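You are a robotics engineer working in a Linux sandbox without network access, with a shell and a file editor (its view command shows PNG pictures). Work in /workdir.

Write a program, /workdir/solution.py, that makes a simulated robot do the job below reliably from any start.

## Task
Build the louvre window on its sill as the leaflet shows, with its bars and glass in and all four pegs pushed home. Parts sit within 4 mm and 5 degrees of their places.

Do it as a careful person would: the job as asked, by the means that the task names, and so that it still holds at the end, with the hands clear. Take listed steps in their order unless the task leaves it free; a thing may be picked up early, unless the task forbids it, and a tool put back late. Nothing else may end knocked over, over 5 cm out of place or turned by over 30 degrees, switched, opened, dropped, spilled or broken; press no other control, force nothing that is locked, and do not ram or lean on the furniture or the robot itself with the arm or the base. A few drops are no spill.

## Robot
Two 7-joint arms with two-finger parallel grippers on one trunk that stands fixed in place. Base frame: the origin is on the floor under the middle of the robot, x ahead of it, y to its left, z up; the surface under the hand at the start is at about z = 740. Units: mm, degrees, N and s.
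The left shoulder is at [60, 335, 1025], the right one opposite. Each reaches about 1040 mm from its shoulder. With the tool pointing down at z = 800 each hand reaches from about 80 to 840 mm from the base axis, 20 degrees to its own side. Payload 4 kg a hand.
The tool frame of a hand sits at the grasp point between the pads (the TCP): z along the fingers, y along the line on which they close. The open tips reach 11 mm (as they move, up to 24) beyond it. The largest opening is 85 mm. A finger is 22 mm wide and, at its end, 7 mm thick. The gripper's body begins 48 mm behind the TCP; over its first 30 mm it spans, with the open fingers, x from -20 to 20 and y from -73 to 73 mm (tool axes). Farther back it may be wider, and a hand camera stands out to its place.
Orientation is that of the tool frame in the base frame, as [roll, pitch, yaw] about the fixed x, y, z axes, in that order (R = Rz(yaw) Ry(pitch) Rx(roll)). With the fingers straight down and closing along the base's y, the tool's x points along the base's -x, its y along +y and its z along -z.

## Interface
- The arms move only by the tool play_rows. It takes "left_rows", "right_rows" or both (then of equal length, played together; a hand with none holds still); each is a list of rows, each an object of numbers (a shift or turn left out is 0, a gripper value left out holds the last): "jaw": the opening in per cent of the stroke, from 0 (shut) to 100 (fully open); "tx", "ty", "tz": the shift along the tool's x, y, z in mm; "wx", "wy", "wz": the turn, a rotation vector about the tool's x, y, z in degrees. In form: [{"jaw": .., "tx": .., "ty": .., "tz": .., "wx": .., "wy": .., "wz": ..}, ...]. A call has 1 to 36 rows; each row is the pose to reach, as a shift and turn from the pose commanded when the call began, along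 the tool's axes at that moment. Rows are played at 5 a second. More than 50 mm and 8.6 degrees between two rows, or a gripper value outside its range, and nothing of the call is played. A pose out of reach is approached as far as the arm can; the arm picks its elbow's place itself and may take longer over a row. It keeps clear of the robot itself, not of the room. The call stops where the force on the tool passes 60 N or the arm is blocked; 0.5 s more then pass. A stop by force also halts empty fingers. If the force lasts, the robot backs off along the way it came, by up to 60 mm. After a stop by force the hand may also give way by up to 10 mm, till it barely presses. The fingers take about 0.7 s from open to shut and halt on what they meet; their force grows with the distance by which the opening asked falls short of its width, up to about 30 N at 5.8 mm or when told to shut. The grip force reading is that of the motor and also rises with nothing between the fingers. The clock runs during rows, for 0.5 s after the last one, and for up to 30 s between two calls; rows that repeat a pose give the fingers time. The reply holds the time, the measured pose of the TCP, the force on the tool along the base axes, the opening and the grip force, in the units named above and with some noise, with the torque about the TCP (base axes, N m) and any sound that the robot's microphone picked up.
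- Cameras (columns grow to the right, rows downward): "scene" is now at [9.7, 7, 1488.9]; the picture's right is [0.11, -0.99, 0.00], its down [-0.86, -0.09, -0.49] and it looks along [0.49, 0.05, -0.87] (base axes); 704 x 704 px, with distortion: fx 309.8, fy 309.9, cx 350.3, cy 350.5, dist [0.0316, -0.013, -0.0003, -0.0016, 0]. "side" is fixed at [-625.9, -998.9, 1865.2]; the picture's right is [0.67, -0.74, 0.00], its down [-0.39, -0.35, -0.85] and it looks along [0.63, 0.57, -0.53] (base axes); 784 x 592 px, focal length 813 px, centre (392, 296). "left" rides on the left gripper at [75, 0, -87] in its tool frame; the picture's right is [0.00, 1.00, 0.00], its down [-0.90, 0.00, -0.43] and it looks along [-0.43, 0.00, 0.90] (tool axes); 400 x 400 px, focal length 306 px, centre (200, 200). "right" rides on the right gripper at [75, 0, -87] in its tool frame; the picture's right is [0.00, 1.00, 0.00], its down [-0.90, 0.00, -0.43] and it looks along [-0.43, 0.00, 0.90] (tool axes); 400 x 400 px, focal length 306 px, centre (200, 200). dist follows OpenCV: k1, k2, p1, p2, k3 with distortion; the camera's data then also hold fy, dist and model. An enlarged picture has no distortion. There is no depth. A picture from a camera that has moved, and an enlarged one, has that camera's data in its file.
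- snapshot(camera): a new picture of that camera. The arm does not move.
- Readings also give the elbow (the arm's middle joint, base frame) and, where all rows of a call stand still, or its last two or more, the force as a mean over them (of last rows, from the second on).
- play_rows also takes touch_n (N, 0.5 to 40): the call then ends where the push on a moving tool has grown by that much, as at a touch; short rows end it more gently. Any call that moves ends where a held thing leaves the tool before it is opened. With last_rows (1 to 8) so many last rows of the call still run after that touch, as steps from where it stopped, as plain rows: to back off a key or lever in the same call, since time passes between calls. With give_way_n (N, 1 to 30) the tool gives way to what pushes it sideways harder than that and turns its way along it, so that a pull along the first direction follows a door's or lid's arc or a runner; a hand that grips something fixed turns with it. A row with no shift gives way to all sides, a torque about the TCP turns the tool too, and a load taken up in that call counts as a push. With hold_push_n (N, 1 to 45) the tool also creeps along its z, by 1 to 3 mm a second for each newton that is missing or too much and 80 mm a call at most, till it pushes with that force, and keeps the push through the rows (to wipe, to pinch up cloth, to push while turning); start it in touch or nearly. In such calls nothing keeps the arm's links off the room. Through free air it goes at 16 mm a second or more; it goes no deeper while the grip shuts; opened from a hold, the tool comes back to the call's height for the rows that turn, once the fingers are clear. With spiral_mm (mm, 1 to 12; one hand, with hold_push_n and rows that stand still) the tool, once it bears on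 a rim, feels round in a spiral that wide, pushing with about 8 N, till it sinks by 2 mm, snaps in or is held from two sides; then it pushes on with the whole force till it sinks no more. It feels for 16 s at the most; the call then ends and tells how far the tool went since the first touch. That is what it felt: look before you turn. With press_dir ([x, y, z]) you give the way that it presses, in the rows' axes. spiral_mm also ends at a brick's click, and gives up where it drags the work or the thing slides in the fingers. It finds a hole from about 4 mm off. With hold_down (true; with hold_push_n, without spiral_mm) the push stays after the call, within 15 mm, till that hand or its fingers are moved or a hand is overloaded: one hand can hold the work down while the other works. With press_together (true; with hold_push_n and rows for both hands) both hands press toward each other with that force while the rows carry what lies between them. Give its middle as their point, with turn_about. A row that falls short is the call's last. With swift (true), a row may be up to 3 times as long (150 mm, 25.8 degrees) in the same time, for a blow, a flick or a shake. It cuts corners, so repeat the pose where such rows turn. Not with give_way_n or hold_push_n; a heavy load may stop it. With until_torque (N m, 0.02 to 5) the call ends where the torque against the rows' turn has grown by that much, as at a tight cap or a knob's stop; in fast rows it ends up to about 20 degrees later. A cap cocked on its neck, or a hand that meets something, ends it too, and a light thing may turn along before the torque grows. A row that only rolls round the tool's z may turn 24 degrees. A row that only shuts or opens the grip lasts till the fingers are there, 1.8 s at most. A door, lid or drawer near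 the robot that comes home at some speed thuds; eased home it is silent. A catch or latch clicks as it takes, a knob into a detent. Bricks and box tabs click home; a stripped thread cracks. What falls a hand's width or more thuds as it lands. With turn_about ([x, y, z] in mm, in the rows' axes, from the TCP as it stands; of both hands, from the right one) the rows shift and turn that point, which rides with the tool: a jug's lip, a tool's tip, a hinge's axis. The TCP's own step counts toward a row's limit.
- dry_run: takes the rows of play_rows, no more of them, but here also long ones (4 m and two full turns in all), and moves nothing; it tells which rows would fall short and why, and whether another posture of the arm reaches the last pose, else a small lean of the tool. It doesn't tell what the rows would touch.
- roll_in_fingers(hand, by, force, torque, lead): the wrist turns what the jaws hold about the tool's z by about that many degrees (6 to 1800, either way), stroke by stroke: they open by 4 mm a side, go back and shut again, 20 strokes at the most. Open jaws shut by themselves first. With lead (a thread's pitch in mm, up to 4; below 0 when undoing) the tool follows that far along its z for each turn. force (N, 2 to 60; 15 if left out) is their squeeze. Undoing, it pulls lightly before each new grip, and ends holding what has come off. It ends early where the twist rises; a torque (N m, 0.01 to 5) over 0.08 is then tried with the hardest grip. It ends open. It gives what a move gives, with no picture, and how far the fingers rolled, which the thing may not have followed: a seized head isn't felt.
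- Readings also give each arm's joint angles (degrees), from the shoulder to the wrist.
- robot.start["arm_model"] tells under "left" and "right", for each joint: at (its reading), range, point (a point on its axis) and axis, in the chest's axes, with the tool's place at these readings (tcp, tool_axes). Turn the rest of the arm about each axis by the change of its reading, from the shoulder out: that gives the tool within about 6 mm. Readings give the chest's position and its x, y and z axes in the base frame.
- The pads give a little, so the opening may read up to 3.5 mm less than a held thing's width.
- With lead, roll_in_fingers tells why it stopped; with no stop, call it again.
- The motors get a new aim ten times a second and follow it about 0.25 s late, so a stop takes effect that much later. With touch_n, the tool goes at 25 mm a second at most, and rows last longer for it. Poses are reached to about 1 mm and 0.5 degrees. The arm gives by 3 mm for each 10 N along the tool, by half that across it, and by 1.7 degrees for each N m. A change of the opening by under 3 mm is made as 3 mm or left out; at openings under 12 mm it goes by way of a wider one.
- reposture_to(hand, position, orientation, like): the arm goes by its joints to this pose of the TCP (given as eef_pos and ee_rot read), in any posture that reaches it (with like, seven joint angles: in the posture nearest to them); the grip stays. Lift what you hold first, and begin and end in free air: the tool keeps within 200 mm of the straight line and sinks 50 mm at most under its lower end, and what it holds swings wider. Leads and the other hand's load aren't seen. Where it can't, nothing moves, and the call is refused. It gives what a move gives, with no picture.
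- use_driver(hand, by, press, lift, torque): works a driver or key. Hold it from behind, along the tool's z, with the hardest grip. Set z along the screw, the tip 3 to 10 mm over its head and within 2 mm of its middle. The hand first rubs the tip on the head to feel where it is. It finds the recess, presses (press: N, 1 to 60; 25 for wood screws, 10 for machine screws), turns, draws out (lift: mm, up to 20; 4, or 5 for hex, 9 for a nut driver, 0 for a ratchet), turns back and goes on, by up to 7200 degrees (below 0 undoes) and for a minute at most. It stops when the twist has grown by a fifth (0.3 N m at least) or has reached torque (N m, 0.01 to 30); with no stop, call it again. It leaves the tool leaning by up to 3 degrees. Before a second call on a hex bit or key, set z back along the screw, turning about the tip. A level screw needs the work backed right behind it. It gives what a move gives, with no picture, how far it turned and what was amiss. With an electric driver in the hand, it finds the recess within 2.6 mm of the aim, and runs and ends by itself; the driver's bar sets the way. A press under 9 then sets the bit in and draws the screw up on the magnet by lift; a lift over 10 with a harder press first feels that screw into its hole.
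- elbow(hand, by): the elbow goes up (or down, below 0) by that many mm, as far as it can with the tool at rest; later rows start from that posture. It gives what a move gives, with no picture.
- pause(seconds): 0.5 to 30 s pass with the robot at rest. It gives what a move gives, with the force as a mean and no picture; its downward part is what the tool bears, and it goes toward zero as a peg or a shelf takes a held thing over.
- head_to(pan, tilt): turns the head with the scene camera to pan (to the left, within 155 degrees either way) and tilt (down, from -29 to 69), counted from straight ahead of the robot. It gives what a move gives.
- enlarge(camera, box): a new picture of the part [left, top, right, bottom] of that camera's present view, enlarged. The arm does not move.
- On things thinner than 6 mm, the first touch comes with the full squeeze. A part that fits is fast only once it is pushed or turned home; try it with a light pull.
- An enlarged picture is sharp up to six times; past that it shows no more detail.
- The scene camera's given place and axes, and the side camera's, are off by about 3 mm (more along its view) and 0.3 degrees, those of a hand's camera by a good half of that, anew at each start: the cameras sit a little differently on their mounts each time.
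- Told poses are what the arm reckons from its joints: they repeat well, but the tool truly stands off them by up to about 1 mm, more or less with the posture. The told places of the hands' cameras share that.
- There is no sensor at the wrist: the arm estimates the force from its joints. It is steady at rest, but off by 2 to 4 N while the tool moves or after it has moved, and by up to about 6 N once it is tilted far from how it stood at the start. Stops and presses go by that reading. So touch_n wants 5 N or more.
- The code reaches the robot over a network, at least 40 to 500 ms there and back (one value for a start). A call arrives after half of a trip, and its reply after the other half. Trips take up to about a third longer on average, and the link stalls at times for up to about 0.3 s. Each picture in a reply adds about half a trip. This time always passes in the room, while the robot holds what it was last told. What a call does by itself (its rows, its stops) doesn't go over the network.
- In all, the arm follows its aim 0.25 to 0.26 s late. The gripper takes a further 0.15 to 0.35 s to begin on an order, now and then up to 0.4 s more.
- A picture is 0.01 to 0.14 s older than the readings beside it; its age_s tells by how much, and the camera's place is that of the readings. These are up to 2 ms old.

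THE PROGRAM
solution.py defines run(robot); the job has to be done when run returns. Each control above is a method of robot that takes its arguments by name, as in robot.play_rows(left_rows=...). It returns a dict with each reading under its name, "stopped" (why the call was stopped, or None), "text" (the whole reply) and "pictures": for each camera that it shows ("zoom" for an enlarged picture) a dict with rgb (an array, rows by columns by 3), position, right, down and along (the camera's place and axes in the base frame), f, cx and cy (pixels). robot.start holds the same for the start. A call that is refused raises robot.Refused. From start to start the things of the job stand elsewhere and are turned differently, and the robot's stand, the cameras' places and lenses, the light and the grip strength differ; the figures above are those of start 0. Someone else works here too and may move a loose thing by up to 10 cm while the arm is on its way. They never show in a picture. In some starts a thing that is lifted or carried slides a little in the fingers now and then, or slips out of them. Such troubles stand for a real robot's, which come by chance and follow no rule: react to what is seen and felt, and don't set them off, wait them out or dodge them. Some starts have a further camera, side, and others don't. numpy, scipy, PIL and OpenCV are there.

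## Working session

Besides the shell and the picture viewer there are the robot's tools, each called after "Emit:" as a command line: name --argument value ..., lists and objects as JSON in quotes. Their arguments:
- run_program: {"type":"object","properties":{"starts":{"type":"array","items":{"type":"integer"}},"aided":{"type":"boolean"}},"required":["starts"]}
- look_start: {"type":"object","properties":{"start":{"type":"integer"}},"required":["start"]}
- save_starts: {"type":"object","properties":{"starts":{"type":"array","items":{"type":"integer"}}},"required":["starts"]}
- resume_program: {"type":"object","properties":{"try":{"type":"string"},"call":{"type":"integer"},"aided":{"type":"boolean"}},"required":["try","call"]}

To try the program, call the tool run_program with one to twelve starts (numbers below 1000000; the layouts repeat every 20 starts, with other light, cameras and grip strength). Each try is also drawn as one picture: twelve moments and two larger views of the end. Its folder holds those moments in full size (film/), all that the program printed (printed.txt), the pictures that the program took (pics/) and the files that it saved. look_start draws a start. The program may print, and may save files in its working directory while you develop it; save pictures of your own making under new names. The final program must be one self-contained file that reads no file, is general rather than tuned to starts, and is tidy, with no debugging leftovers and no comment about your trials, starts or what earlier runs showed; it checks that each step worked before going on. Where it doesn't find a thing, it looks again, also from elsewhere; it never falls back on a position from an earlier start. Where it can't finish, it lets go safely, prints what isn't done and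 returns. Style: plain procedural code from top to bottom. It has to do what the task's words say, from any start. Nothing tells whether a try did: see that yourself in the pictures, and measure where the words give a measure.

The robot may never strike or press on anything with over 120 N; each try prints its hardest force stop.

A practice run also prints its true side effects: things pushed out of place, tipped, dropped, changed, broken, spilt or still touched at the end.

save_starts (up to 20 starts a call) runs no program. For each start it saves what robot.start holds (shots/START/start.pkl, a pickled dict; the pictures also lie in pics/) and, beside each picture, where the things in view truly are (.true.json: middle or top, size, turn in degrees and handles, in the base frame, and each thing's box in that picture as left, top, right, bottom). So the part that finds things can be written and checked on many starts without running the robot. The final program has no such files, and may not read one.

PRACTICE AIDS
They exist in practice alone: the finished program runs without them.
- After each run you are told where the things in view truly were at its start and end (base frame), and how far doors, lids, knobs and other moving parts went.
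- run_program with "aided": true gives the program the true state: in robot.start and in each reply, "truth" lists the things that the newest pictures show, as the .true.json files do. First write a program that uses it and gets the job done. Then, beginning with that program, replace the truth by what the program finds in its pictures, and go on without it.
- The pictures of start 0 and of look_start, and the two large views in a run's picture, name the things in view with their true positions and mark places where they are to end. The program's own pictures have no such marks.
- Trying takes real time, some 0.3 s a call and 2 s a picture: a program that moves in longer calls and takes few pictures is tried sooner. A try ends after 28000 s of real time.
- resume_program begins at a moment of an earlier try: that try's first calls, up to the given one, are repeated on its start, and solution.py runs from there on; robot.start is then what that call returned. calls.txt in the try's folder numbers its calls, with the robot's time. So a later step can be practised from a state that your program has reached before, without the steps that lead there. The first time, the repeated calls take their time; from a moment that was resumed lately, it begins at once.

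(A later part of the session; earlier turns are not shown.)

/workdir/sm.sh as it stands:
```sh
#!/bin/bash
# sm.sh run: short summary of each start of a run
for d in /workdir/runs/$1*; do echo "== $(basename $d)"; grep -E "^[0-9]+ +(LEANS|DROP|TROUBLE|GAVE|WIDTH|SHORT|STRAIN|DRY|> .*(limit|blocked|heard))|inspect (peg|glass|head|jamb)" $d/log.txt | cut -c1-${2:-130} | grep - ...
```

Emit:
run_program --starts '[80,81,86,92,93,96]'

```text
start 80: the program ran to its end; ended at 1458 s after 683 calls; force stops 0; side effects: none; picture: runs/050_start80/film.png
truly, at the start (base frame, mm): window sill middle [533.0, 62.0, 760.0], turned -93.0 degrees; left jamb middle [460.0, 317.0, 885.0], turned -95.0 degrees; right jamb middle [581.0, 319.0, 885.0], turned -95.0 degrees; burglar bar middle [413.0, -220.0, 875.0], turned -87.0 degrees; burglar bar middle [456.0, -213.0, 875.0], turned -87.0 degrees; burglar bar middle [497.0, -215.0, 875.0], turned -87.0 degrees; burglar bar middle [539.0, -208.0, 875.0], turned -87.0 degrees; burglar bar middle [581.0, -210.0, 875.0], turned -87.0 degrees; glass blade middle [579.0, 511.0, 788.0], turned 15.0 degrees; glass blade middle [589.0, 476.0, 788.0], turned 15.0 degrees; glass blade middle [598.0, 441.0, 788.0], turned 15.0 degrees; head rail middle [393.0, 63.0, 756.0], turned -90.0 degrees; frame peg middle [627.0, -328.0, 763.0], turned -115.0 degrees; frame peg middle [613.0, -356.0, 763.0], turned -115.0 degrees; frame peg middle [600.0, -385.0, 763.0], turned -115.0 degrees; frame peg middle [586.0, -414.0, 763.0], turned -115.0 degrees
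truly, at the end (base frame, mm): window sill middle [518.0, -16.0, 760.0], turned -89.0 degrees; left jamb middle [483.0, 116.0, 885.0], turned -89.0 degrees; right jamb middle [486.0, -149.0, 885.0], turned -89.0 degrees; burglar bar middle [503.0, 71.0, 877.0], turned -112.0 degrees; burglar bar middle [504.0, 27.0, 877.0], turned -101.0 degrees; burglar bar middle [505.0, -17.0, 877.0], turned -81.0 degrees; burglar bar middle [505.0, -61.0, 877.0], turned -81.0 degrees; burglar bar middle [506.0, -104.0, 877.0], turned -80.0 degrees; glass blade middle [472.0, -17.0, 951.0], turned -89.0 degrees; glass blade middle [472.0, -17.0, 885.0], turned -89.0 degrees; glass blade middle [472.0, -17.0, 819.0], turned -89.0 degrees; head rail middle [485.0, -18.0, 1006.0], turned -89.0 degrees; frame peg middle [627.0, -328.0, 763.0], turned -116.0 degrees; frame peg middle [615.0, -357.0, 763.0], turned -116.0 degrees; frame peg middle [475.0, -157.0, 766.0], turned -89.0 degrees; frame peg middle [471.0, 122.0, 765.0], turned -89.0 degrees
Trouble: cannot get hold of the peg.
Stopping, as cannot find the peg.
Not in place: peg, peg.

start 81: the program ran to its end; ended at 1298 s after 621 calls; force stops 0; side effects: none; picture: runs/050_start81/film.png
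truly, at the start (base frame, mm): window sill middle [602.0, 60.0, 760.0], turned -92.0 degrees; left jamb middle [464.0, 300.0, 885.0], turned -87.0 degrees; right jamb middle [583.0, 319.0, 885.0], turned -87.0 degrees; burglar bar middle [372.0, -192.0, 875.0], turned -99.0 degrees; burglar bar middle [415.0, -193.0, 875.0], turned -99.0 degrees; burglar bar middle [455.0, -205.0, 875.0], turned -99.0 degrees; burglar bar middle [498.0, -206.0, 875.0], turned -99.0 degrees; burglar bar middle [537.0, -217.0, 875.0], turned -99.0 degrees; glass blade middle [488.0, 497.0, 788.0], turned -14.0 degrees; glass blade middle [479.0, 463.0, 788.0], turned -14.0 degrees; glass blade middle [470.0, 428.0, 788.0], turned -14.0 degrees; head rail middle [443.0, 63.0, 756.0], turned -79.0 degrees; frame peg middle [421.0, -322.0, 763.0], turned -117.0 degrees; frame peg middle [407.0, -350.0, 763.0], turned -117.0 degrees; frame peg middle [393.0, -379.0, 763.0], turned -117.0 degrees; frame peg middle [378.0, -407.0, 763.0], turned -117.0 degrees
truly, at the end (base frame, mm): window sill middle [564.0, 90.0, 760.0], turned -85.0 degrees; left jamb middle [519.0, 217.0, 885.0], turned -86.0 degrees; right jamb middle [542.0, -45.0, 885.0], turned -85.0 degrees; burglar bar middle [547.0, 178.0, 877.0], turned -76.0 degrees; burglar bar middle [551.0, 132.0, 877.0], turned -76.0 degrees; burglar bar middle [555.0, 89.0, 877.0], turned -76.0 degrees; burglar bar middle [558.0, 45.0, 877.0], turned -76.0 degrees; burglar bar middle [559.0, 2.0, 877.0], turned -76.0 degrees; glass blade middle [519.0, 85.0, 951.0], turned -85.0 degrees; glass blade middle [519.0, 85.0, 885.0], turned -85.0 degrees; glass blade middle [519.0, 86.0, 819.0], turned -85.0 degrees; head rail middle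 [537.0, 324.0, 756.0], turned -180.0 degrees; frame peg middle [507.0, 225.0, 765.0], turned -84.0 degrees; frame peg middle [531.0, -52.0, 764.0], turned -85.0 degrees; frame peg middle [392.0, -380.0, 763.0], turned -116.0 degrees; frame peg middle [377.0, -408.0, 763.0], turned -116.0 degrees
Trouble: the head rail rests on a bar.
Trouble: cannot find the head rail.
Stopping, as cannot find the head rail.
Not in place: head rail, peg, peg.

start 86: the program ran to its end; ended at 1275 s after 648 calls; force stops 0; side effects: none; picture: runs/050_start86/film.png
truly, at the start (base frame, mm): window sill middle [592.0, 39.0, 760.0], turned -92.0 degrees; left jamb middle [459.0, 322.0, 885.0], turned -93.0 degrees; right jamb middle [580.0, 328.0, 885.0], turned -93.0 degrees; burglar bar middle [455.0, -211.0, 875.0], turned -89.0 degrees; burglar bar middle [497.0, -204.0, 875.0], turned -89.0 degrees; burglar bar middle [539.0, -209.0, 875.0], turned -89.0 degrees; burglar bar middle [581.0, -202.0, 875.0], turned -89.0 degrees; burglar bar middle [622.0, -207.0, 875.0], turned -89.0 degrees; glass blade middle [518.0, 525.0, 788.0], turned 22.0 degrees; glass blade middle [531.0, 491.0, 788.0], turned 22.0 degrees; glass blade middle [544.0, 458.0, 788.0], turned 22.0 degrees; head rail middle [371.0, 36.0, 756.0], turned -91.0 degrees; frame peg middle [540.0, -300.0, 763.0], turned -95.0 degrees; frame peg middle [537.0, -332.0, 763.0], turned -95.0 degrees; frame peg middle [534.0, -364.0, 763.0], turned -95.0 degrees; frame peg middle [531.0, -396.0, 763.0], turned -95.0 degrees
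truly, at the end (base frame, mm): window sill middle [565.0, 44.0, 760.0], turned -82.0 degrees; left jamb middle [513.0, 170.0, 885.0], turned -81.0 degrees; right jamb middle [551.0, -92.0, 885.0], turned -81.0 degrees; burglar bar middle [539.0, 129.0, 877.0], turned -73.0 degrees; burglar bar middle [546.0, 85.0, 877.0], turned -73.0 degrees; burglar bar middle [552.0, 42.0, 877.0], turned -73.0 degrees; burglar bar middle [558.0, -2.0, 877.0], turned -73.0 degrees; burglar bar middle [565.0, -45.0, 877.0], turned -73.0 degrees; glass blade middle [520.0, 37.0, 951.0], turned -82.0 degrees; glass blade middle [520.0, 37.0, 885.0], turned -82.0 degrees; glass blade middle [520.0, 38.0, 819.0], turned -82.0 degrees; head rail middle [533.0, 40.0, 1006.0], turned -81.0 degrees; frame peg middle [542.0, -99.0, 1005.0], turned -81.0 degrees; frame peg middle [500.0, 176.0, 1004.0], turned -82.0 degrees; frame peg middle [498.0, -119.0, 755.0], turned 89.0 degrees; frame peg middle [501.0, 175.0, 765.0], turned -82.0 degrees
Trouble: the jamb slipped out of the fingers.
The window is built.

start 92: the program ran to its end; ended at 1200 s after 594 calls; force stops 0; side effects: none; picture: runs/050_start92/film.png
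truly, at the start (base frame, mm): window sill middle [541.0, 48.0, 760.0], turned -90.0 degrees; left jamb middle [442.0, 290.0, 885.0], turned -93.0 degrees; right jamb middle [562.0, 298.0, 885.0], turned -93.0 degrees; burglar bar middle [414.0, -208.0, 875.0], turned -96.0 degrees; burglar bar middle [457.0, -207.0, 875.0], turned -96.0 degrees; burglar bar middle [497.0, -216.0, 875.0], turned -96.0 degrees; burglar bar middle [540.0, -215.0, 875.0], turned -96.0 degrees; burglar bar middle [581.0, -224.0, 875.0], turned -96.0 degrees; glass blade middle [528.0, 522.0, 788.0], turned -21.0 degrees; glass blade middle [515.0, 488.0, 788.0], turned -21.0 degrees; glass blade middle [503.0, 455.0, 788.0], turned -21.0 degrees; head rail middle [381.0, 44.0, 756.0], turned -88.0 degrees; frame peg middle [629.0, -301.0, 763.0], turned -113.0 degrees; frame peg middle [617.0, -330.0, 763.0], turned -113.0 degrees; frame peg middle [604.0, -360.0, 763.0], turned -113.0 degrees; frame peg middle [592.0, -389.0, 763.0], turned -113.0 degrees
truly, at the end (base frame, mm): window sill middle [544.0, 50.0, 760.0], turned -89.0 degrees; left jamb middle [509.0, 182.0, 885.0], turned -89.0 degrees; right jamb middle [512.0, -83.0, 885.0], turned -89.0 degrees; burglar bar middle [530.0, 138.0, 877.0], turned -80.0 degrees; burglar bar middle [530.0, 94.0, 877.0], turned -80.0 degrees; burglar bar middle [531.0, 49.0, 877.0], turned -81.0 degrees; burglar bar middle [532.0, 6.0, 877.0], turned -81.0 degrees; burglar bar middle [532.0, -39.0, 877.0], turned -82.0 degrees; glass blade middle [498.0, 48.0, 951.0], turned -89.0 degrees; glass blade middle [498.0, 50.0, 885.0], turned -89.0 degrees; glass blade middle [498.0, 49.0, 819.0], turned -89.0 degrees; head rail middle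 [511.0, 50.0, 1006.0], turned -89.0 degrees; frame peg middle [501.0, -89.0, 1005.0], turned -90.0 degrees; frame peg middle [497.0, 189.0, 1005.0], turned -91.0 degrees; frame peg middle [500.0, -90.0, 765.0], turned -91.0 degrees; frame peg middle [498.0, 188.0, 765.0], turned -90.0 degrees
The window is built.

start 93: the program ran to its end; ended at 1059 s after 588 calls; force stops 0; side effects: none; picture: runs/050_start93/film.png
truly, at the start (base frame, mm): window sill middle [594.0, 41.0, 760.0], turned -91.0 degrees; left jamb middle [491.0, 294.0, 885.0], turned -90.0 degrees; right jamb middle [611.0, 306.0, 885.0], turned -90.0 degrees; burglar bar middle [436.0, -213.0, 875.0], turned -90.0 degrees; burglar bar middle [479.0, -207.0, 875.0], turned -90.0 degrees; burglar bar middle [520.0, -213.0, 875.0], turned -90.0 degrees; burglar bar middle [563.0, -207.0, 875.0], turned -90.0 degrees; burglar bar middle [603.0, -213.0, 875.0], turned -90.0 degrees; glass blade middle [489.0, 482.0, 788.0], turned -20.0 degrees; glass blade middle [477.0, 448.0, 788.0], turned -20.0 degrees; glass blade middle [465.0, 414.0, 788.0], turned -20.0 degrees; head rail middle [383.0, 65.0, 756.0], turned -82.0 degrees; frame peg middle [494.0, -329.0, 763.0], turned -79.0 degrees; frame peg middle [500.0, -361.0, 763.0], turned -79.0 degrees; frame peg middle [506.0, -392.0, 763.0], turned -79.0 degrees; frame peg middle [513.0, -424.0, 763.0], turned -79.0 degrees
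truly, at the end (base frame, mm): window sill middle [596.0, 43.0, 760.0], turned -90.0 degrees; left jamb middle [563.0, 175.0, 885.0], turned -90.0 degrees; right jamb middle [562.0, -90.0, 885.0], turned -90.0 degrees; burglar bar middle [584.0, 131.0, 877.0], turned -80.0 degrees; burglar bar middle [583.0, 87.0, 877.0], turned -82.0 degrees; burglar bar middle [583.0, 43.0, 877.0], turned -81.0 degrees; burglar bar middle [583.0, -1.0, 877.0], turned -82.0 degrees; burglar bar middle [583.0, -45.0, 877.0], turned -84.0 degrees; glass blade middle [551.0, 43.0, 951.0], turned -90.0 degrees; glass blade middle [551.0, 42.0, 885.0], turned -90.0 degrees; glass blade middle [551.0, 42.0, 819.0], turned -90.0 degrees; head rail middle [563.0, 43.0, 1006.0], turned -90.0 degrees; frame peg middle [552.0, -96.0, 1004.0], turned -90.0 degrees; frame peg middle [551.0, 182.0, 1004.0], turned -90.0 degrees; frame peg middle [551.0, -96.0, 765.0], turned -90.0 degrees; frame peg middle [552.0, 182.0, 764.0], turned -90.0 degrees
The window is built.

start 96: the program ran to its end; ended at 1196 s after 674 calls; force stops 0; side effects: none; picture: runs/050_start96/film.png
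truly, at the start (base frame, mm): window sill middle [561.0, 52.0, 760.0], turned -80.0 degrees; left jamb middle [384.0, 300.0, 885.0], turned -82.0 degrees; right jamb middle [501.0, 330.0, 885.0], turned -82.0 degrees; burglar bar middle [397.0, -207.0, 875.0], turned -94.0 degrees; burglar bar middle [440.0, -205.0, 875.0], turned -94.0 degrees; burglar bar middle [481.0, -213.0, 875.0], turned -94.0 degrees; burglar bar middle [524.0, -211.0, 875.0], turned -94.0 degrees; burglar bar middle [564.0, -219.0, 875.0], turned -94.0 degrees; glass blade middle [607.0, 508.0, 788.0], turned 12.0 degrees; glass blade middle [615.0, 473.0, 788.0], turned 12.0 degrees; glass blade middle [622.0, 438.0, 788.0], turned 12.0 degrees; head rail middle [414.0, 41.0, 756.0], turned -89.0 degrees; frame peg middle [566.0, -342.0, 763.0], turned -68.0 degrees; frame peg middle [578.0, -372.0, 763.0], turned -68.0 degrees; frame peg middle [590.0, -402.0, 763.0], turned -68.0 degrees; frame peg middle [602.0, -431.0, 763.0], turned -68.0 degrees
truly, at the end (base frame, mm): window sill middle [563.0, 53.0, 760.0], turned -80.0 degrees; left jamb middle [507.0, 178.0, 885.0], turned -80.0 degrees; right jamb middle [552.0, -84.0, 885.0], turned -80.0 degrees; burglar bar middle [535.0, 137.0, 877.0], turned -71.0 degrees; burglar bar middle [542.0, 93.0, 877.0], turned -71.0 degrees; burglar bar middle [550.0, 50.0, 877.0], turned -122.0 degrees; burglar bar middle [557.0, 7.0, 877.0], turned -77.0 degrees; burglar bar middle [565.0, -36.0, 877.0], turned -79.0 degrees; glass blade middle [518.0, 45.0, 951.0], turned -80.0 degrees; glass blade middle [518.0, 45.0, 885.0], turned -80.0 degrees; glass blade middle [518.0, 45.0, 819.0], turned -80.0 degrees; head rail middle [531.0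, 48.0, 1006.0], turned -80.0 degrees; frame peg middle [543.0, -91.0, 1005.0], turned -81.0 degrees; frame peg middle [494.0, 182.0, 1005.0], turned -81.0 degrees; frame peg middle [542.0, -92.0, 765.0], turned -81.0 degrees; frame peg middle [495.0, 182.0, 765.0], turned -81.0 degrees
Trouble: the bar slipped out of the fingers.
The window is built.
```

```bash
cd /workdir; ./sm.sh 050 130 'inspect glass\|inspect jamb' | cut -c1-150; grep -h 'inspect glass' runs/050*/log.txt | awk '{print $(NF-1), $NF}' | tr '\n' ';'
```

```text
== 050_start80
231 inspect peg 231 [-41.9 1.0 0.0 0.0 0.0 -0.6] [0.62 1.00] 0.75
232 inspect peg 232 [-41.9 1.0 0.0 0.0 -0.0 -0.6] [0.52 1.00] 0.74
269 inspect peg 269 [-42.3 2.4 -0.0 0.0 -0.0 -2.5] [0.40 1.00] 0.71
270 inspect peg 270 [-42.3 2.3 -0.0 0.0 -0.0 -2.4] [0.57 1.00] 0.72
311 inspect peg 311 [-0.2 0.0 -0.0 0.0 -0.0 -0.1] [1.00] 0.77
348 inspect peg 348 [-37.7 0.6 0.3 0.0 0.0 -0.7] [0.58 1.00] 0.87
349 inspect peg 349 [-37.7 0.5 0.3 0.0 0.0 -0.3] [0.51 0.99] 0.88
386    > play_rows ('l', '[593.6 -147.0 785.4]', '[0.1 -0.9 0.3]', 0.0) ('r', '[425.5 -155.2 776.2]', '[0.2 0.0 0.7]', 0.0) stoppe
392 inspect peg 392 [0.7 -0.3 0.1 -0.0 0.0 0.1] [0.93 0.09 0.09 0.29 0.28 0.50 0.70] 0.90
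456 LEANS [-5.0 -5.4] [-5.5 -5.8] [-5.9 -6.4] [2.7 -6.3] [0.7 0.4]
505 LEANS [5.6 4.6] [6.2 0.3] [6.8 0.0] [6.8 -0.2] [6.3 0.1]
520 LEANS [5.9 0.7] [6.4 0.2] [6.9 0.0] [6.9 -0.3] [6.5 0.1]
549 inspect head rail 549 [0.9 -0.7 -0.8 -0.0 0.1 0.1] [1.00] 0.75
577 TROUBLE cannot get hold of the peg
582 inspect peg 582 [-11.4 -0.2 0.3 0.0 0.0 0.8] [0.37 0.26 0.26 0.34 0.44 0.56 0.52] 0.00
583 inspect peg 583 [-6.6 0.3 0.1 0.0 0.0 -0.8] [0.26 0.38 0.35 0.31 0.31 0.40 0.41] 0.00
679 GAVE UP cannot find the peg
== 050_start81
40 STRAIN right [22.9]
41 STRAIN right [22.9]
52 STRAIN right [18.7]
53 SHORT right [-1.4 -3.4 4.9 -0.0 0.0 0.0] [-121.0, -53.5, -127.0, 37.8, -33.8, 80.0, 160.8] 0
75 SHORT right [-4.8 -5.1 5.5 0.1 -0.5 0.0] [-119.3, -48.5, -127.7, 49.9, -30.8, 73.4, 164.8] 0
229 inspect peg 229 [-9.3 -1.0 0.4 -0.0 0.0 2.8] [0.67 0.35 0.30 0.60 0.55 1.00] 0.85
230 inspect peg 230 [-9.3 -1.0 0.4 -0.0 0.0 2.8] [0.67 0.39 0.30 0.54 0.65 1.00] 0.86
265 inspect peg 265 [-0.4 -0.1 -0.1 0.0 -0.0 0.1] [0.98] 0.88
301 inspect peg 301 [-28.7 2.8 -0.1 0.0 -0.0 -4.3] [0.67 0.60 0.91 0.98] 0.76
302 inspect peg 302 [-29.5 3.1 0.4 -0.0 0.0 -4.0] [0.74 0.66 0.98] 0.74
341 inspect peg 341 [-0.0 0.2 -0.0 -0.0 -0.0 -0.1] [1.00] 0.82
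408 LEANS [5.9 6.3] [6.1 6.5] [6.0 6.5] [6.0 6.6] [6.3 -6.1]
459 LEANS [6.1 0.1] [6.2 -0.4] [5.9 -0.2] [6.1 -0.3] [5.9 2.0]
468 SHORT left [-1.2 8.4 2.8 -2.8 -0.2 -0.9] [-25.3, 53.6, -53.6, 83.8, 38.1, 75.9, 146.5] 0
496 TROUBLE the head rail rests on a bar
514 TROUBLE cannot find the head rail
519 inspect head rail 519 [-4.7 0.5 -1.1 -0.0 0.2 0.1] [0.46 0.43] 0.06
520 inspect head rail 520 [-4.7 2.4 -1.1 0.0 0.1 0.1] [0.49 0.46] 0.06
617 GAVE UP cannot find the head rail
== 050_start86
73 SHORT right [1.6 -1.6 5.3 0.0 -0.0 0.1] [22.9, 45.6, -50.4, 58.5, 52.2, 76.1, 122.0] 0
116 SHORT right [-1.0 -2.7 6.0 -0.0 0.0 -0.0] [11.3, 37.5, -49.2, 73.0, 47.0, 68.3, 121.9] 0
137 SHORT right [-0.8 -2.0 4.9 0.1 0.0 0.4] [6.4, 34.5, -48.2, 76.7, 43.6, 66.5, 124.5] 0
146 TROUBLE the jamb slipped out of the fingers
248 inspect peg 248 [-37.9 0.0 0.3 -0.0 0.0 0.0] [0.40 1.00] 0.76
249 inspect peg 249 [-37.9 0.1 0.3 -0.0 0.0 -0.1] [0.58 0.99] 0.76
293 inspect peg 293 [0.4 -0.1 0.0 -0.0 0.0 0.0] [1.00] 0.81
328 inspect peg 328 [-42.8 0.3 -0.1 -0.0 -0.0 -0.5] [0.68 1.00] 0.89
329 inspect peg 329 [-42.8 0.2 -0.1 -0.0 -0.0 -0.4] [0.49 1.00] 0.87
367 inspect peg 367 [-1.6 -0.3 -0.1 -0.0 -0.0 0.1] [0.74 0.47 0.50 0.52 0.49 0.48 0.39] 0.80
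432 LEANS [6.8 4.9] [6.7 5.4] [4.7 0.2] [5.9 5.7] [5.6 6.3]
481 LEANS [6.7 -1.6] [6.7 0.2] [6.2 -0.3] [6.9 -2.4] [6.6 -1.1]
510 inspect head rail 510 [0.1 -0.3 -0.1 0.0 -0.0 0.0] [1.00] 0.75
543 inspect peg 543 [-39.1 0.3 0.3 0.0 0.0 0.4] [0.43 1.00] 0.72
544 inspect peg 544 [-39.1 0.4 0.3 0.0 0.0 0.3] [0.55 1.00] 0.71
581 inspect peg 581 [-0.7 0.5 -0.0 -0.0 0.0 -0.3] [1.00] 0.79
592 STRAIN left [15.1]
612 inspect peg 612 [-40.7 1.7 0.1 -0.0 0.0 -1.9] [0.79 1.00] 0.84
613 inspect peg 613 [-40.7 1.7 0.1 -0.0 0.0 -1.9] [0.69 1.00] 0.84
618 STRAIN left [14.9]
648 inspect peg 648 [-0.3 0.4 -0.1 -0.0 -0.0 -0.3] [1.00] 0.88
== 050_start92
235 inspect peg 235 [-37.7 -0.0 0.3 -0.0 0.0 -0.0] [0.63 0.99] 0.77
236 inspect peg 236 [-37.8 -0.1 0.3 -0.0 0.0 0.0] [0.53 0.99] 0.77
279 inspect peg 279 [-0.2 -0.1 -0.0 -0.0 -0.0 -0.0] [0.95] 0.82
316 inspect peg 316 [-38.4 1.3 0.3 -0.0 0.0 -1.6] [0.56 1.00] 0.88
317 inspect peg 317 [-38.3 1.2 0.3 -0.0 0.0 -1.2] [0.56 1.00] 0.89
358 inspect peg 358 [-0.2 0.3 -0.0 0.0 -0.0 -0.3] [1.00] 0.89
425 LEANS [-0.2 0.3] [-0.2 0.3] [0.3 -0.1] [0.3 0.2] [0.4 -0.1]
450 inspect head rail 450 [1.2 -0.1 -0.3 -0.0 -0.0 0.1] [1.00] 0.76
482 inspect peg 482 [-42.0 -0.2 -0.0 0.0 -0.0 0.6] [0.74 1.00] 0.77
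483 inspect peg 483 [-42.0 -0.2 -0.0 0.0 -0.0 0.6] [0.56 1.00] 0.78
524 inspect peg 524 [-1.1 0.4 -0.1 0.0 -0.0 -0.2] [1.00] 0.82
558 inspect peg 558 [-39.6 0.6 0.2 0.0 0.0 -0.7] [0.55 1.00] 0.86
559 inspect peg 559 [-39.6 0.7 0.2 0.0 0.0 -0.8] [0.58 1.00] 0.86
594 inspect peg 594 [-1.0 0.5 -0.2 0.0 -0.0 -0.3] [1.00] 0.87
== 050_start93
52 SHORT right [2.1 0.2 4.6 -0.0 -0.0 -0.0] [29.2, 50.7, -51.5, 48.4, 55.4, 80.4, 124.6] 0
73 SHORT right [0.3 -1.2 5.5 -0.0 0.0 0.0] [23.5, 45.8, -49.2, 57.6, 51.4, 75.9, 123.1] 0
231 inspect peg 231 [-36.7 0.1 0.5 -0.0 0.0 0.3] [0.70 1.00] 0.80
232 inspect peg 232 [-36.7 0.3 0.5 -0.0 0.0 -0.1] [0.47 1.00] 0.79
273 inspect peg 273 [-0.1 -0.0 -0.0 -0.0 -0.0 -0.0] [1.00] 0.81
309 inspect peg 309 [-41.7 1.3 -0.0 -0.0 -0.0 -1.3] [0.51 1.00] 0.88
310 inspect peg 310 [-41.7 1.3 -0.0 -0.0 0.0 -1.3] [0.53 1.00] 0.89
351 inspect peg 351 [0.3 0.4 -0.0 -0.0 0.0 -0.3] [1.00] 0.90
416 LEANS [6.1 0.4] [5.7 -0.0] [6.0 0.4] [5.7 0.2] [5.1 0.2]
443 inspect head rail 443 [0.1 -0.3 -0.2 -0.0 -0.0 -0.0] [1.00] 0.76
476 inspect peg 476 [-39.1 -0.7 0.4 0.0 0.0 1.2] [0.79 1.00] 0.80
477 inspect peg 477 [-39.1 -0.7 0.4 0.0 0.0 1.2] [0.60 1.00] 0.79
520 inspect peg 520 [-0.7 -0.1 -0.1 0.0 -0.0 0.2] [1.00] 0.83
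553 inspect peg 553 [-40.0 1.2 0.2 -0.0 0.0 -1.6] [0.79 1.00] 0.87
554 inspect peg 554 [-40.0 1.3 0.2 -0.0 0.0 -1.7] [0.58 1.00] 0.86
588 inspect peg 588 [-0.7 0.5 -0.2 0.0 -0.0 -0.3] [1.00] 0.89
== 050_start96
53 SHORT right [1.2 -1.2 5.5 -0.0 -0.1 -0.0] [26.4, 47.3, -56.9, 59.4, 56.5, 77.2, 123.2] 0
82 TROUBLE the bar slipped out of the fingers
105 DRY right 6 right hand would fall short: row 3, 4, 5, 6 (row 3: joint 6, 7 at its end (1 is at the shoulder); short by 18.0 mm
106 DRY right 6 right hand would fall short: row 3, 4, 5, 6 (row 3: joint 6, 7 at its end (1 is at the shoulder); short by 32.0 mm
282 inspect peg 282 [-37.8 0.6 0.3 0.0 0.0 -0.4] [0.60 0.96] 0.81
283 inspect peg 283 [-37.8 0.5 0.3 0.0 0.0 -0.5] [0.67 0.99] 0.81
325 inspect peg 325 [-0.5 0.1 -0.0 0.0 -0.0 -0.1] [1.00] 0.81
361 inspect peg 361 [-41.4 -0.3 0.0 0.0 0.0 0.1] [0.60 0.96] 0.91
362 inspect peg 362 [-41.5 -0.2 0.0 0.0 0.0 -0.0] [0.67 0.99] 0.91
400 inspect peg 400 [0.2 0.2 -0.0 0.0 0.0 -0.1] [1.00] 0.91
406 STRAIN left [13.9 0.0]
425 STRAIN left [14.5 0.0]
446 STRAIN left [16.8 0.0]
466 LEANS [6.8 -0.1] [6.5 6.6] [0.5 0.1] [-4.7 0.6] [0.4 0.0]
507 LEANS [6.5 -0.1] [6.5 -0.1] [6.0 0.8] [6.0 1.4] [6.2 1.4]
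530 SHORT left [-1.0 1.2 5.0 0.0 -0.0 -0.0] [5.8, 32.6, -36.4, 68.5, 10.5, 75.8, 42.0] 0
532 inspect head rail 532 [1.2 0.1 -0.8 0.1 0.0 0.2] [0.99] 0.79
565 inspect peg 565 [-38.3 -0.1 0.4 0.0 0.0 0.3] [0.48 1.00] 0.82
566 inspect peg 566 [-38.3 -0.2 0.4 0.0 0.0 0.3] [0.59 1.00] 0.82
603 inspect peg 603 [-0.4 0.2 -0.0 0.0 0.0 -0.2] [1.00] 0.85
635 inspect peg 635 [-43.4 2.4 -0.3 -0.0 -0.0 -2.3] [0.58 1.00] 0.90
636 inspect peg 636 [-43.3 2.3 -0.3 -0.0 -0.0 -2.1] [0.74 1.00] 0.90
674 inspect peg 674 [-0.9 0.9 -0.3 0.0 -0.0 -0.7] [1.00] 0.90
[1.00] 0.83;[1.00] 0.88;[0.99] 0.93;[1.00] 0.93;[0.99] 0.96;[0.99] 0.97;[1.00] 0.97;[0.99] 0.98;[1.00] 0.98;[0.99] 0.96;[0.99] 0.98;[0.99] 0.99;[0.99] 0.99;[0.99] 0.99;[0.99] 0.99;[0.99] 0.99;[0.98] 0.99;[0.92] 0.99;
```

```bash
cd /workdir; for s in 80 81 86; do echo == $s; grep 'spot sill\|SAVE' runs/050_start$s/log.txt | awk '/SAVE/{s=$4; next} {p=$5" "$6" "$9; split($5,a,"["); if ((a[2]-x)^2+($6-y)^2>4) print $1, s, p, $NF; x=a[2]; y=$6}'; done
```

```text
== 80
4  [535.8 62.7 -3.29] 0.61
5  [536.1 65.4 -3.28] 0.69
56 bar1_0 [532.7 62.0 -3.22] 0.99
266 peg1_1 [529.8 70.0 -6.80] 0.33
267 peg1_1 [516.9 -14.2 -0.32] 0.90
392 peg2_1 [517.0 -15.9 0.72] 0.91
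== 81
4  [610.8 64.8 -1.91] 0.71
56 bar1_0 [601.6 59.0 -2.24] 0.99
265 peg1_1 [592.9 67.5 -5.25] 0.93
298 peg2_0 [586.5 72.0 -4.16] 0.42
299 peg2_0 [565.7 79.6 4.55] 0.90
341 peg2_1 [566.0 81.6 5.39] 0.94
501 trouble496 [564.0 90.5 4.73] 0.88
== 86
4  [593.4 40.6 -2.69] 0.96
54 bar1_0 [592.6 38.8 -2.40] 1.00
364 peg2_1 [587.1 42.6 -2.22] 0.32
365 peg2_1 [565.4 43.5 8.30] 0.86
```

```bash
cd /workdir; f(){ awk -v a=$2 -v b=$3 '$1+0>=a && $1+0<=b' runs/050_start$1/log.txt | grep -v '^left\|^right\|^chest\|^head' | grep -v "> play_rows ('l'.*('r'.*) $" | cut -c1-${4:-165}; }; f 80 208 268; sed -n 250,268p runs/050_start80/calls.txt | cut -c1-150
```

```text
208 check 208 0.92 88 1.00
211 backed [12.4 0.2 -3.1] [2.6 0.8 0.4] [-4.6, 56.3, -35.4, 77.1, 34.7, 57.4, 56.0] [406.1, 365.0, 1261.9]
214 sight [213, 214] [-0.6 0.0 -0.3 0.0 0.3 0.1] held [0.99] [0.99 0.00] anchors [1.00 0.00] ['[0.0 0.5 -0.1]', '[-0.0 -0.0 0.0]']
216 lined [0.35 0.41 0.22] [-0.39 0.32 -0.05] [53.0, 58.9, -22.6, 68.0, 39.6, 56.8, 89.8]
216 in [-34.67 0.47 0.51 -0.39 0.32 -0.05] [0.1 -1.1 -0.8]
217    > play_rows ('r', '[417.0 208.0 776.7]', '[-0.9 0.4 -0.8]', 14.3) stopped in row 12 (right hand): TOUCH
218 in [-22.06 0.58 0.51 -0.39 0.32 -0.05] [-0.4 0.3 -0.8]
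218 press [0.0 0.0 0.0 0.0 0.0 0.0] [0.0 0.0 0.0 0.0 0.0 0.0] [0.0 0.0 0.0 0.0 0.0 0.0] [179.9, -0.2, -93.3] [-179.6, 13.9, 177.0]
219 press [0.0 0.0 0.0 0.1 0.1 0.2] [0.0 0.0 0.0 2.1 -0.2 -0.2] [0.0 -0.1 -0.2 -3.1 -0.9 -0.6] [179.9, -0.2, -93.3] [-179.5, 13.7, 177.0]
220 press [0.0 0.0 0.1 0.1 0.1 0.2] [-0.0 -0.0 -0.1 4.4 -0.6 -0.4] [0.2 -0.1 -0.3 -6.0 -1.3 1.1] [179.9, -0.2, -93.3] [-179.5, 13.7, 177.0]
221 press [0.4 0.0 0.2 0.6 0.5 0.1] [-0.4 -0.0 -0.3 6.1 -1.4 -0.2] [1.6 -0.4 -0.1 -8.2 -0.9 1.6] [180.0, -0.2, -93.3] [-179.5, 13.6, 177.1]
222 press [1.0 -0.3 0.3 1.4 0.5 0.5] [-1.6 0.2 -0.5 7.5 -2.0 -0.4] [2.9 -0.8 -0.5 -9.9 -1.1 0.9] [-179.9, -0.2, -93.3] [-179.4, 13.4, 177.2]
223 press [1.0 -0.3 0.3 1.5 0.5 0.2] [-3.1 0.4 -0.8 9.8 -2.7 -0.3] [6.1 -0.6 -0.2 -13.4 -1.6 2.1] [-179.7, -0.2, -93.3] [-179.4, 13.3, 177.2]
224 eased 0.5 of 0.0 [1.0 -0.3 0.3 1.5 0.6 0.1] [0.2 -0.3 0.3 -2.8 -0.6 -1.4] [51.8, 59.8, -22.9, 65.9, 39.3, 57.6, 92.0]
229 reposture right [-11.7, 11.8, 0.6, 68.7, -0.4, 99.3, 162.2] [144.1, -352.9, 1436.8]
230     -> [-49.0, 20.2, -59.2, 66.7, 17.8, 102.3, 145.0] [146.0, -442.1, 1421.1] [449.6 -410.1 1179.7][-179.80 -0.20 149.80]
231 spot sill [231] [533.2 62.1 780.0][-0.00 0.00 -3.43] [0.4 0.1 -0.0 -0.0 0.0 -0.2] 0.97
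231 inspect peg 231 [-41.9 1.0 0.0 0.0 0.0 -0.6] [0.62 1.00] 0.75
232 spot sill [232] [533.2 62.1 780.0][-0.00 0.00 -3.43] [0.0 -0.0 -0.0 -0.0 0.0 -0.0] 0.97
232 inspect peg 232 [-41.9 1.0 0.0 0.0 -0.0 -0.6] [0.52 1.00] 0.74
232 ==== SAVE peg1_1 call 232
233 spot head rail [233] [522.2 318.0 812.0][-0.00 -0.00 -89.93] [0.1 0.1 -0.0 -0.0 -0.0 0.0] 0.93
234 spot head rail [234] [522.1 318.1 812.0][-0.00 -0.00 -89.94] [-0.1 -0.1 -0.0 -0.0 -0.0 -0.0] 0.98
236 check 236 0.89 358 0.96
239 check 239 0.94 71 1.00
242 backed [12.4 0.4 -2.0] [1.6 0.6 -1.2] [-4.2, 56.0, -34.9, 77.2, 34.7, 57.3, 56.1] [406.1, 362.0, 1263.1]
246 press [0.0 0.0 0.0 0.0 0.0 0.0] [0.0 0.0 0.0 0.0 0.0 0.0] [0.0 0.0 0.0 0.0 0.0 0.0] [-179.7, 0.2, -93.7] [160.0, 18.6, 169.9]
247 press [0.0 0.0 0.0 2.7 0.7 0.4] [0.0 0.0 0.0 -0.5 -0.8 -0.4] [0.0 0.1 0.1 -0.7 -0.6 -0.9] [-179.7, 0.2, -93.7] [160.0, 18.6, 169.9]
248 press [-0.8 -0.2 -0.1 6.5 -0.4 -0.2] [0.8 0.2 0.1 -0.1 -0.5 -0.1] [-1.5 0.9 3.0 -0.7 -0.8 -0.3] [-179.9, 0.2, -93.7] [160.0, 18.6, 169.9]
249 press [0.4 -0.1 -0.2 10.7 -1.1 -0.1] [0.8 0.3 0.7 -0.2 -0.2 -0.2] [-2.2 1.1 2.3 -0.5 -0.4 -0.6] [-179.8, 0.2, -93.7] [160.0, 18.6, 169.9]
250 press [0.4 0.0 -0.2 15.3 -1.5 -0.4] [0.2 0.4 1.2 -0.6 0.1 0.1] [-2.2 1.1 2.3 -0.4 0.0 -1.1] [-179.8, 0.2, -93.7] [160.0, 18.6, 169.9]
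251 press [-0.7 -0.2 0.9 19.0 -1.0 -0.5] [0.7 0.8 0.5 -0.0 -0.3 0.2] [-1.5 -1.4 2.1 -0.7 -0.4 -0.7] [-179.8, 0.2, -93.7] [160.0, 18.6, 169.9]
252 press [0.3 -0.2 1.1 22.9 -1.7 -0.3] [0.7 0.6 0.2 0.2 -0.0 0.2] [-2.4 -0.2 1.9 -1.1 -0.1 -0.7] [-179.9, 0.2, -93.7] [160.0, 18.6, 169.9]
253 press [0.3 -0.2 1.2 27.4 -2.3 -0.1] [0.3 0.7 -0.2 -0.1 0.5 0.0] [-2.4 -0.2 2.0 -1.8 0.3 -0.4] [-179.8, 0.2, -93.7] [160.0, 18.6, 169.9]
254 press [-0.5 -0.2 -0.1 32.1 -1.8 0.0] [0.6 0.7 0.8 -0.5 0.1 -0.1] [-2.5 0.3 1.4 -2.3 -0.1 -0.7] [-179.8, 0.2, -93.7] [160.0, 18.6, 169.9]
255 press [0.2 -0.1 0.1 35.8 -2.1 -0.1] [0.6 0.7 0.9 -0.1 0.0 -0.1] [-1.7 0.0 2.0 -2.4 -0.1 -0.4] [-179.9, 0.2, -93.7] [160.0, 18.6, 169.9]
256 press [0.3 -0.1 1.2 39.4 -2.3 0.4] [0.2 0.8 0.0 0.5 -0.1 -0.6] [-1.6 0.2 1.7 -1.6 0.0 -0.5] [-179.8, 0.2, -93.7] [160.0, 18.6, 169.9]
257 press [-0.6 -0.2 0.2 44.4 -2.4 -0.2] [0.7 1.0 0.7 -0.3 -0.3 -0.3] [-2.4 -0.6 2.3 -1.0 -0.1 -0.5] [-179.8, 0.2, -93.7] [160.0, 18.6, 169.9]
258 press [0.4 -0.2 0.4 48.3 -3.2 -0.2] [0.6 0.9 0.7 0.0 0.1 -0.3] [-3.8 -0.9 1.6 -1.5 0.3 0.1] [-179.9, 0.2, -93.7] [160.0, 18.6, 169.9]
259 press [-0.6 -0.1 1.2 52.7 -3.6 0.2] [0.9 0.8 -0.0 -0.2 0.4 -0.6] [-2.7 -1.0 0.8 -1.4 -0.2 -0.7] [-179.8, 0.2, -93.7] [160.0, 18.6, 169.9]
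260 press [0.7 -0.1 0.4 56.9 -3.1 -0.8] [0.5 0.6 0.3 -0.2 -0.1 0.2] [-1.8 -0.8 0.8 -1.0 -0.6 -0.8] [-179.9, 0.2, -93.7] [160.0, 18.6, 169.9]
261 eased 56.3 of 47.9 [0.2 -0.3 -0.1 56.8 -3.0 -0.5] [-2.0 -1.4 0.8 -1.1 -0.5 -0.7] [38.7, 55.7, -32.7, 88.7, 74.8, 33.7, 58.0]
266 spot sill [266] [529.8 70.0 780.0][-0.00 0.00 -6.80] [-3.9 7.7 -0.0 0.0 0.0 -3.4] 0.33
267 spot sill [267] [516.9 -14.2 780.0][-0.00 0.00 -0.32] [-11.7 -77.1 -0.0 -0.0 0.0 3.1] 0.90
268 spot sill [268] [517.1 -14.1 780.0][-0.00 0.00 -0.30] [0.1 0.1 -0.0 -0.0 0.0 0.0] 0.98
250 464.1 s play_rows
251 465.2 s play_rows
252 466.2 s play_rows
253 467.3 s play_rows
254 468.4 s play_rows
255 469.4 s play_rows
256 470.5 s play_rows
257 471.6 s play_rows
258 472.6 s play_rows
259 473.7 s play_rows
260 474.8 s play_rows
261 477.2 s play_rows
262 478.5 s play_rows
263 480.9 s play_rows
264 485.6 s play_rows
265 491.7 s play_rows
266 491.9 s enlarge
267 492.5 s enlarge
268 493.7 s enlarge
```

```bash
cd /workdir; f(){ awk -v a=$2 -v b=$3 '$1+0>=a && $1+0<=b' runs/050_start$1/log.txt | grep -v '^left\|^right\|^chest\|^head' | grep -v "> play_rows ('l'.*('r'.*) $" | cut -c1-${4:-125}; }; f 81 278 299;  f 86 338 367
```

```text
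278 check 278 0.81 178 0.97
281 backed [13.8 -0.5 -2.6] [3.4 -1.3 0.5] [14.2, 71.0, -39.6, 45.7, 22.2, 61.9, 59.0] [445.9, 239.0, 1165.9]
284 sight [283, 284] [0.1 0.2 -0.1 0.1 0.4 0.3] held [0.99] [0.99 0.00] anchors [1.00 1.00] ['[-0.2 0.3 -0.5]', '[0.0 -0.0 0.
285 lined [-0.40 0.31 -0.24] [-0.41 0.23 -0.16] [13.6, 48.4, -43.4, 110.8, 70.6, 44.6, 72.6]
285 in [-35.42 0.41 -0.04 -0.41 0.23 -0.16] [-3.5 -0.4 0.8]
286    > play_rows ('r', '[469.1 -62.0 774.3]', '[-1.0 0.8 3.7]', 15.2) stopped in row 15 (right hand): TOUCH
287 in [-11.03 -0.89 -2.54 -0.70 0.52 1.16] [-0.1 0.9 3.5]
287 press [0.0 0.0 0.0 0.0 0.0 0.0] [0.0 0.0 0.0 0.0 0.0 0.0] [0.0 0.0 0.0 0.0 0.0 0.0] [-179.9, -19.0, -95.4] [-179.5, 13.8,
288 press [-0.2 0.0 0.1 0.0 0.0 0.0] [0.2 0.0 -0.1 2.2 -0.2 -0.0] [-0.1 0.1 0.1 -5.9 0.5 0.3] [-179.9, -19.0, -95.4] [-179.5,
289 press [1.1 0.1 0.3 0.1 0.0 0.0] [-0.8 -0.1 -0.3 4.5 -0.4 0.0] [-0.4 -1.6 0.4 -9.5 -0.6 1.3] [-179.9, -19.1, -95.4] [-179.
290 press [-0.5 0.0 0.2 0.5 -0.1 -0.2] [-0.9 -0.2 -0.3 6.2 -0.8 0.4] [1.2 -2.0 -1.1 -12.4 0.4 1.3] [-179.8, -19.1, -95.3] [-1
291 press [1.4 1.0 0.7 2.6 -0.6 -0.6] [-2.0 -1.5 -1.1 8.3 -0.7 1.1] [2.3 0.7 0.1 -14.7 -0.5 1.3] [-179.7, -19.0, -95.3] [-179
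292 eased 1.3 of 0.0 [1.5 0.7 0.5 3.0 -0.5 -1.4] [-0.1 0.0 -0.7 0.6 -0.1 -0.4] [10.8, 50.6, -44.3, 107.2, 70.1, 45.9, 78.7]
298 spot sill [298] [586.5 72.0 780.0][-0.00 0.00 -4.16] [-6.8 3.9 -0.0 -0.0 -0.0 1.1] 0.42
299 spot sill [299] [565.7 79.6 780.0][0.00 0.00 4.55] [-28.2 9.6 0.0 -0.0 0.0 9.8] 0.90
339 backed [11.6 -1.6 -2.0] [-0.7 -0.9 1.9] [13.4, 71.5, -36.0, 46.5, 10.2, 56.1, 64.5] [448.0, 243.9, 1161.9]
343 press [0.0 0.0 0.0 0.0 0.0 0.0] [0.0 0.0 0.0 0.0 0.0 0.0] [0.0 0.0 0.0 0.0 0.0 0.0] [179.6, -27.2, -92.8] [-180.0, 19.8, 
344 press [0.0 0.0 0.0 2.2 0.3 0.4] [0.0 0.0 0.0 -0.0 -0.4 -0.4] [-0.1 0.0 0.0 0.0 0.2 -0.7] [179.6, -27.2, -92.8] [-180.0, 1
345 press [0.0 0.0 0.0 6.3 0.0 0.2] [-0.0 -0.0 -0.0 0.1 -0.5 -0.5] [0.1 -0.1 -0.1 -1.6 1.0 -0.8] [179.7, -27.2, -92.8] [-180.
346 press [-0.2 0.0 -0.1 9.9 -0.6 0.0] [0.2 -0.0 0.1 0.7 -0.1 -0.5] [-0.7 0.9 -0.8 0.0 0.7 0.3] [179.6, -27.2, -92.8] [-180.0
347 press [-0.2 -0.1 0.2 13.9 -0.8 0.0] [0.5 0.2 -0.3 0.9 0.1 -0.5] [-1.2 0.7 -0.7 -0.2 0.1 0.5] [179.6, -27.2, -92.8] [-180.
348 press [-0.2 0.0 0.0 17.8 -1.0 0.4] [0.8 0.2 -0.3 1.2 0.1 -0.8] [-1.2 0.7 -0.6 -1.0 0.4 0.3] [179.6, -27.2, -92.8] [-180.0
349 press [0.8 1.1 -1.3 22.5 -0.8 -1.0] [0.1 -0.8 0.9 0.7 -0.2 0.4] [-1.5 0.7 -0.8 -1.2 1.2 1.0] [179.6, -27.2, -92.8] [-180.
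350 press [-0.2 0.0 0.0 26.0 -1.5 0.4] [-0.0 -0.1 0.1 1.4 0.4 -0.3] [-1.3 0.6 -1.7 -1.7 1.6 1.1] [179.7, -27.2, -92.8] [-180.
351 press [-0.2 0.0 -0.2 30.8 -0.8 0.5] [0.3 -0.0 0.1 0.8 -0.2 -0.4] [-1.3 0.7 -1.7 -3.0 -2.9 -0.2] [179.6, -27.2, -92.8] [-1
352 press [-0.2 0.1 -0.2 35.0 -1.8 -0.6] [0.6 -0.0 -0.1 0.7 -0.2 0.4] [-1.3 0.6 -1.6 0.0 0.1 -0.6] [179.6, -27.2, -92.8] [-18
353 press [-0.2 0.1 -0.2 38.5 -2.4 -0.4] [0.9 -0.0 -0.2 1.4 0.3 0.4] [-1.2 0.7 -1.6 -1.8 0.4 0.2] [179.6, -27.2, -92.8] [-180
354 press [0.8 0.2 -1.2 43.4 -2.3 0.5] [0.2 -0.1 0.7 0.8 0.3 -0.3] [-1.4 0.6 -2.2 -1.4 -0.4 1.2] [179.6, -27.2, -92.8] [-180.
355 press [-0.1 0.1 -0.6 47.2 -2.4 0.5] [-0.1 0.0 0.3 1.1 0.2 -0.4] [-1.1 1.0 -2.0 -2.2 -1.1 0.5] [179.7, -27.2, -92.8] [-180
356 press [-0.1 0.2 -0.9 51.5 -2.5 -0.1] [0.1 0.0 0.6 1.0 -0.0 0.1] [-1.1 1.0 -2.1 -0.8 2.3 -0.1] [179.6, -27.2, -92.8] [-180
357 press [-0.1 0.1 -0.8 56.1 -2.8 0.4] [0.2 0.2 0.7 0.7 0.4 -0.4] [-1.1 1.0 -2.1 -1.2 1.2 0.8] [179.6, -27.2, -92.8] [-180.0
358 press [-0.3 1.1 0.2 59.4 -2.0 0.1] [0.6 -0.8 -0.3 1.6 -0.4 -0.2] [-0.9 0.6 -2.4 -4.5 0.5 -0.6] [179.7, -27.2, -92.8] [-18
359 eased 59.8 of 48.8 [-0.4 1.1 0.0 58.4 -2.4 0.5] [-0.9 0.7 -2.3 -3.0 0.5 -2.2] [15.6, 44.0, -29.1, 111.9, 73.9, 33.2, 76.3
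364 spot sill [364] [587.1 42.6 780.0][0.00 0.00 -2.22] [-8.0 2.9 -0.0 0.0 -0.0 0.6] 0.32
365 spot sill [365] [565.4 43.5 780.0][0.00 0.00 8.30] [-29.7 2.8 0.0 -0.0 -0.0 11.1] 0.86
366 spot sill [366] [565.6 43.5 780.0][0.00 0.00 8.34] [0.1 -0.0 0.0 -0.0 0.0 0.0] 0.95
367 spot sill [367] [565.6 43.6 780.0][0.00 0.00 8.33] [0.0 0.0 0.0 -0.0 0.0 -0.0] 0.94
367 inspect peg 367 [-1.6 -0.3 -0.1 -0.0 -0.0 0.1] [0.74 0.47 0.50 0.52 0.49 0.48 0.39] 0.80
367 ==== SAVE glass_blade1_0 call 367
```

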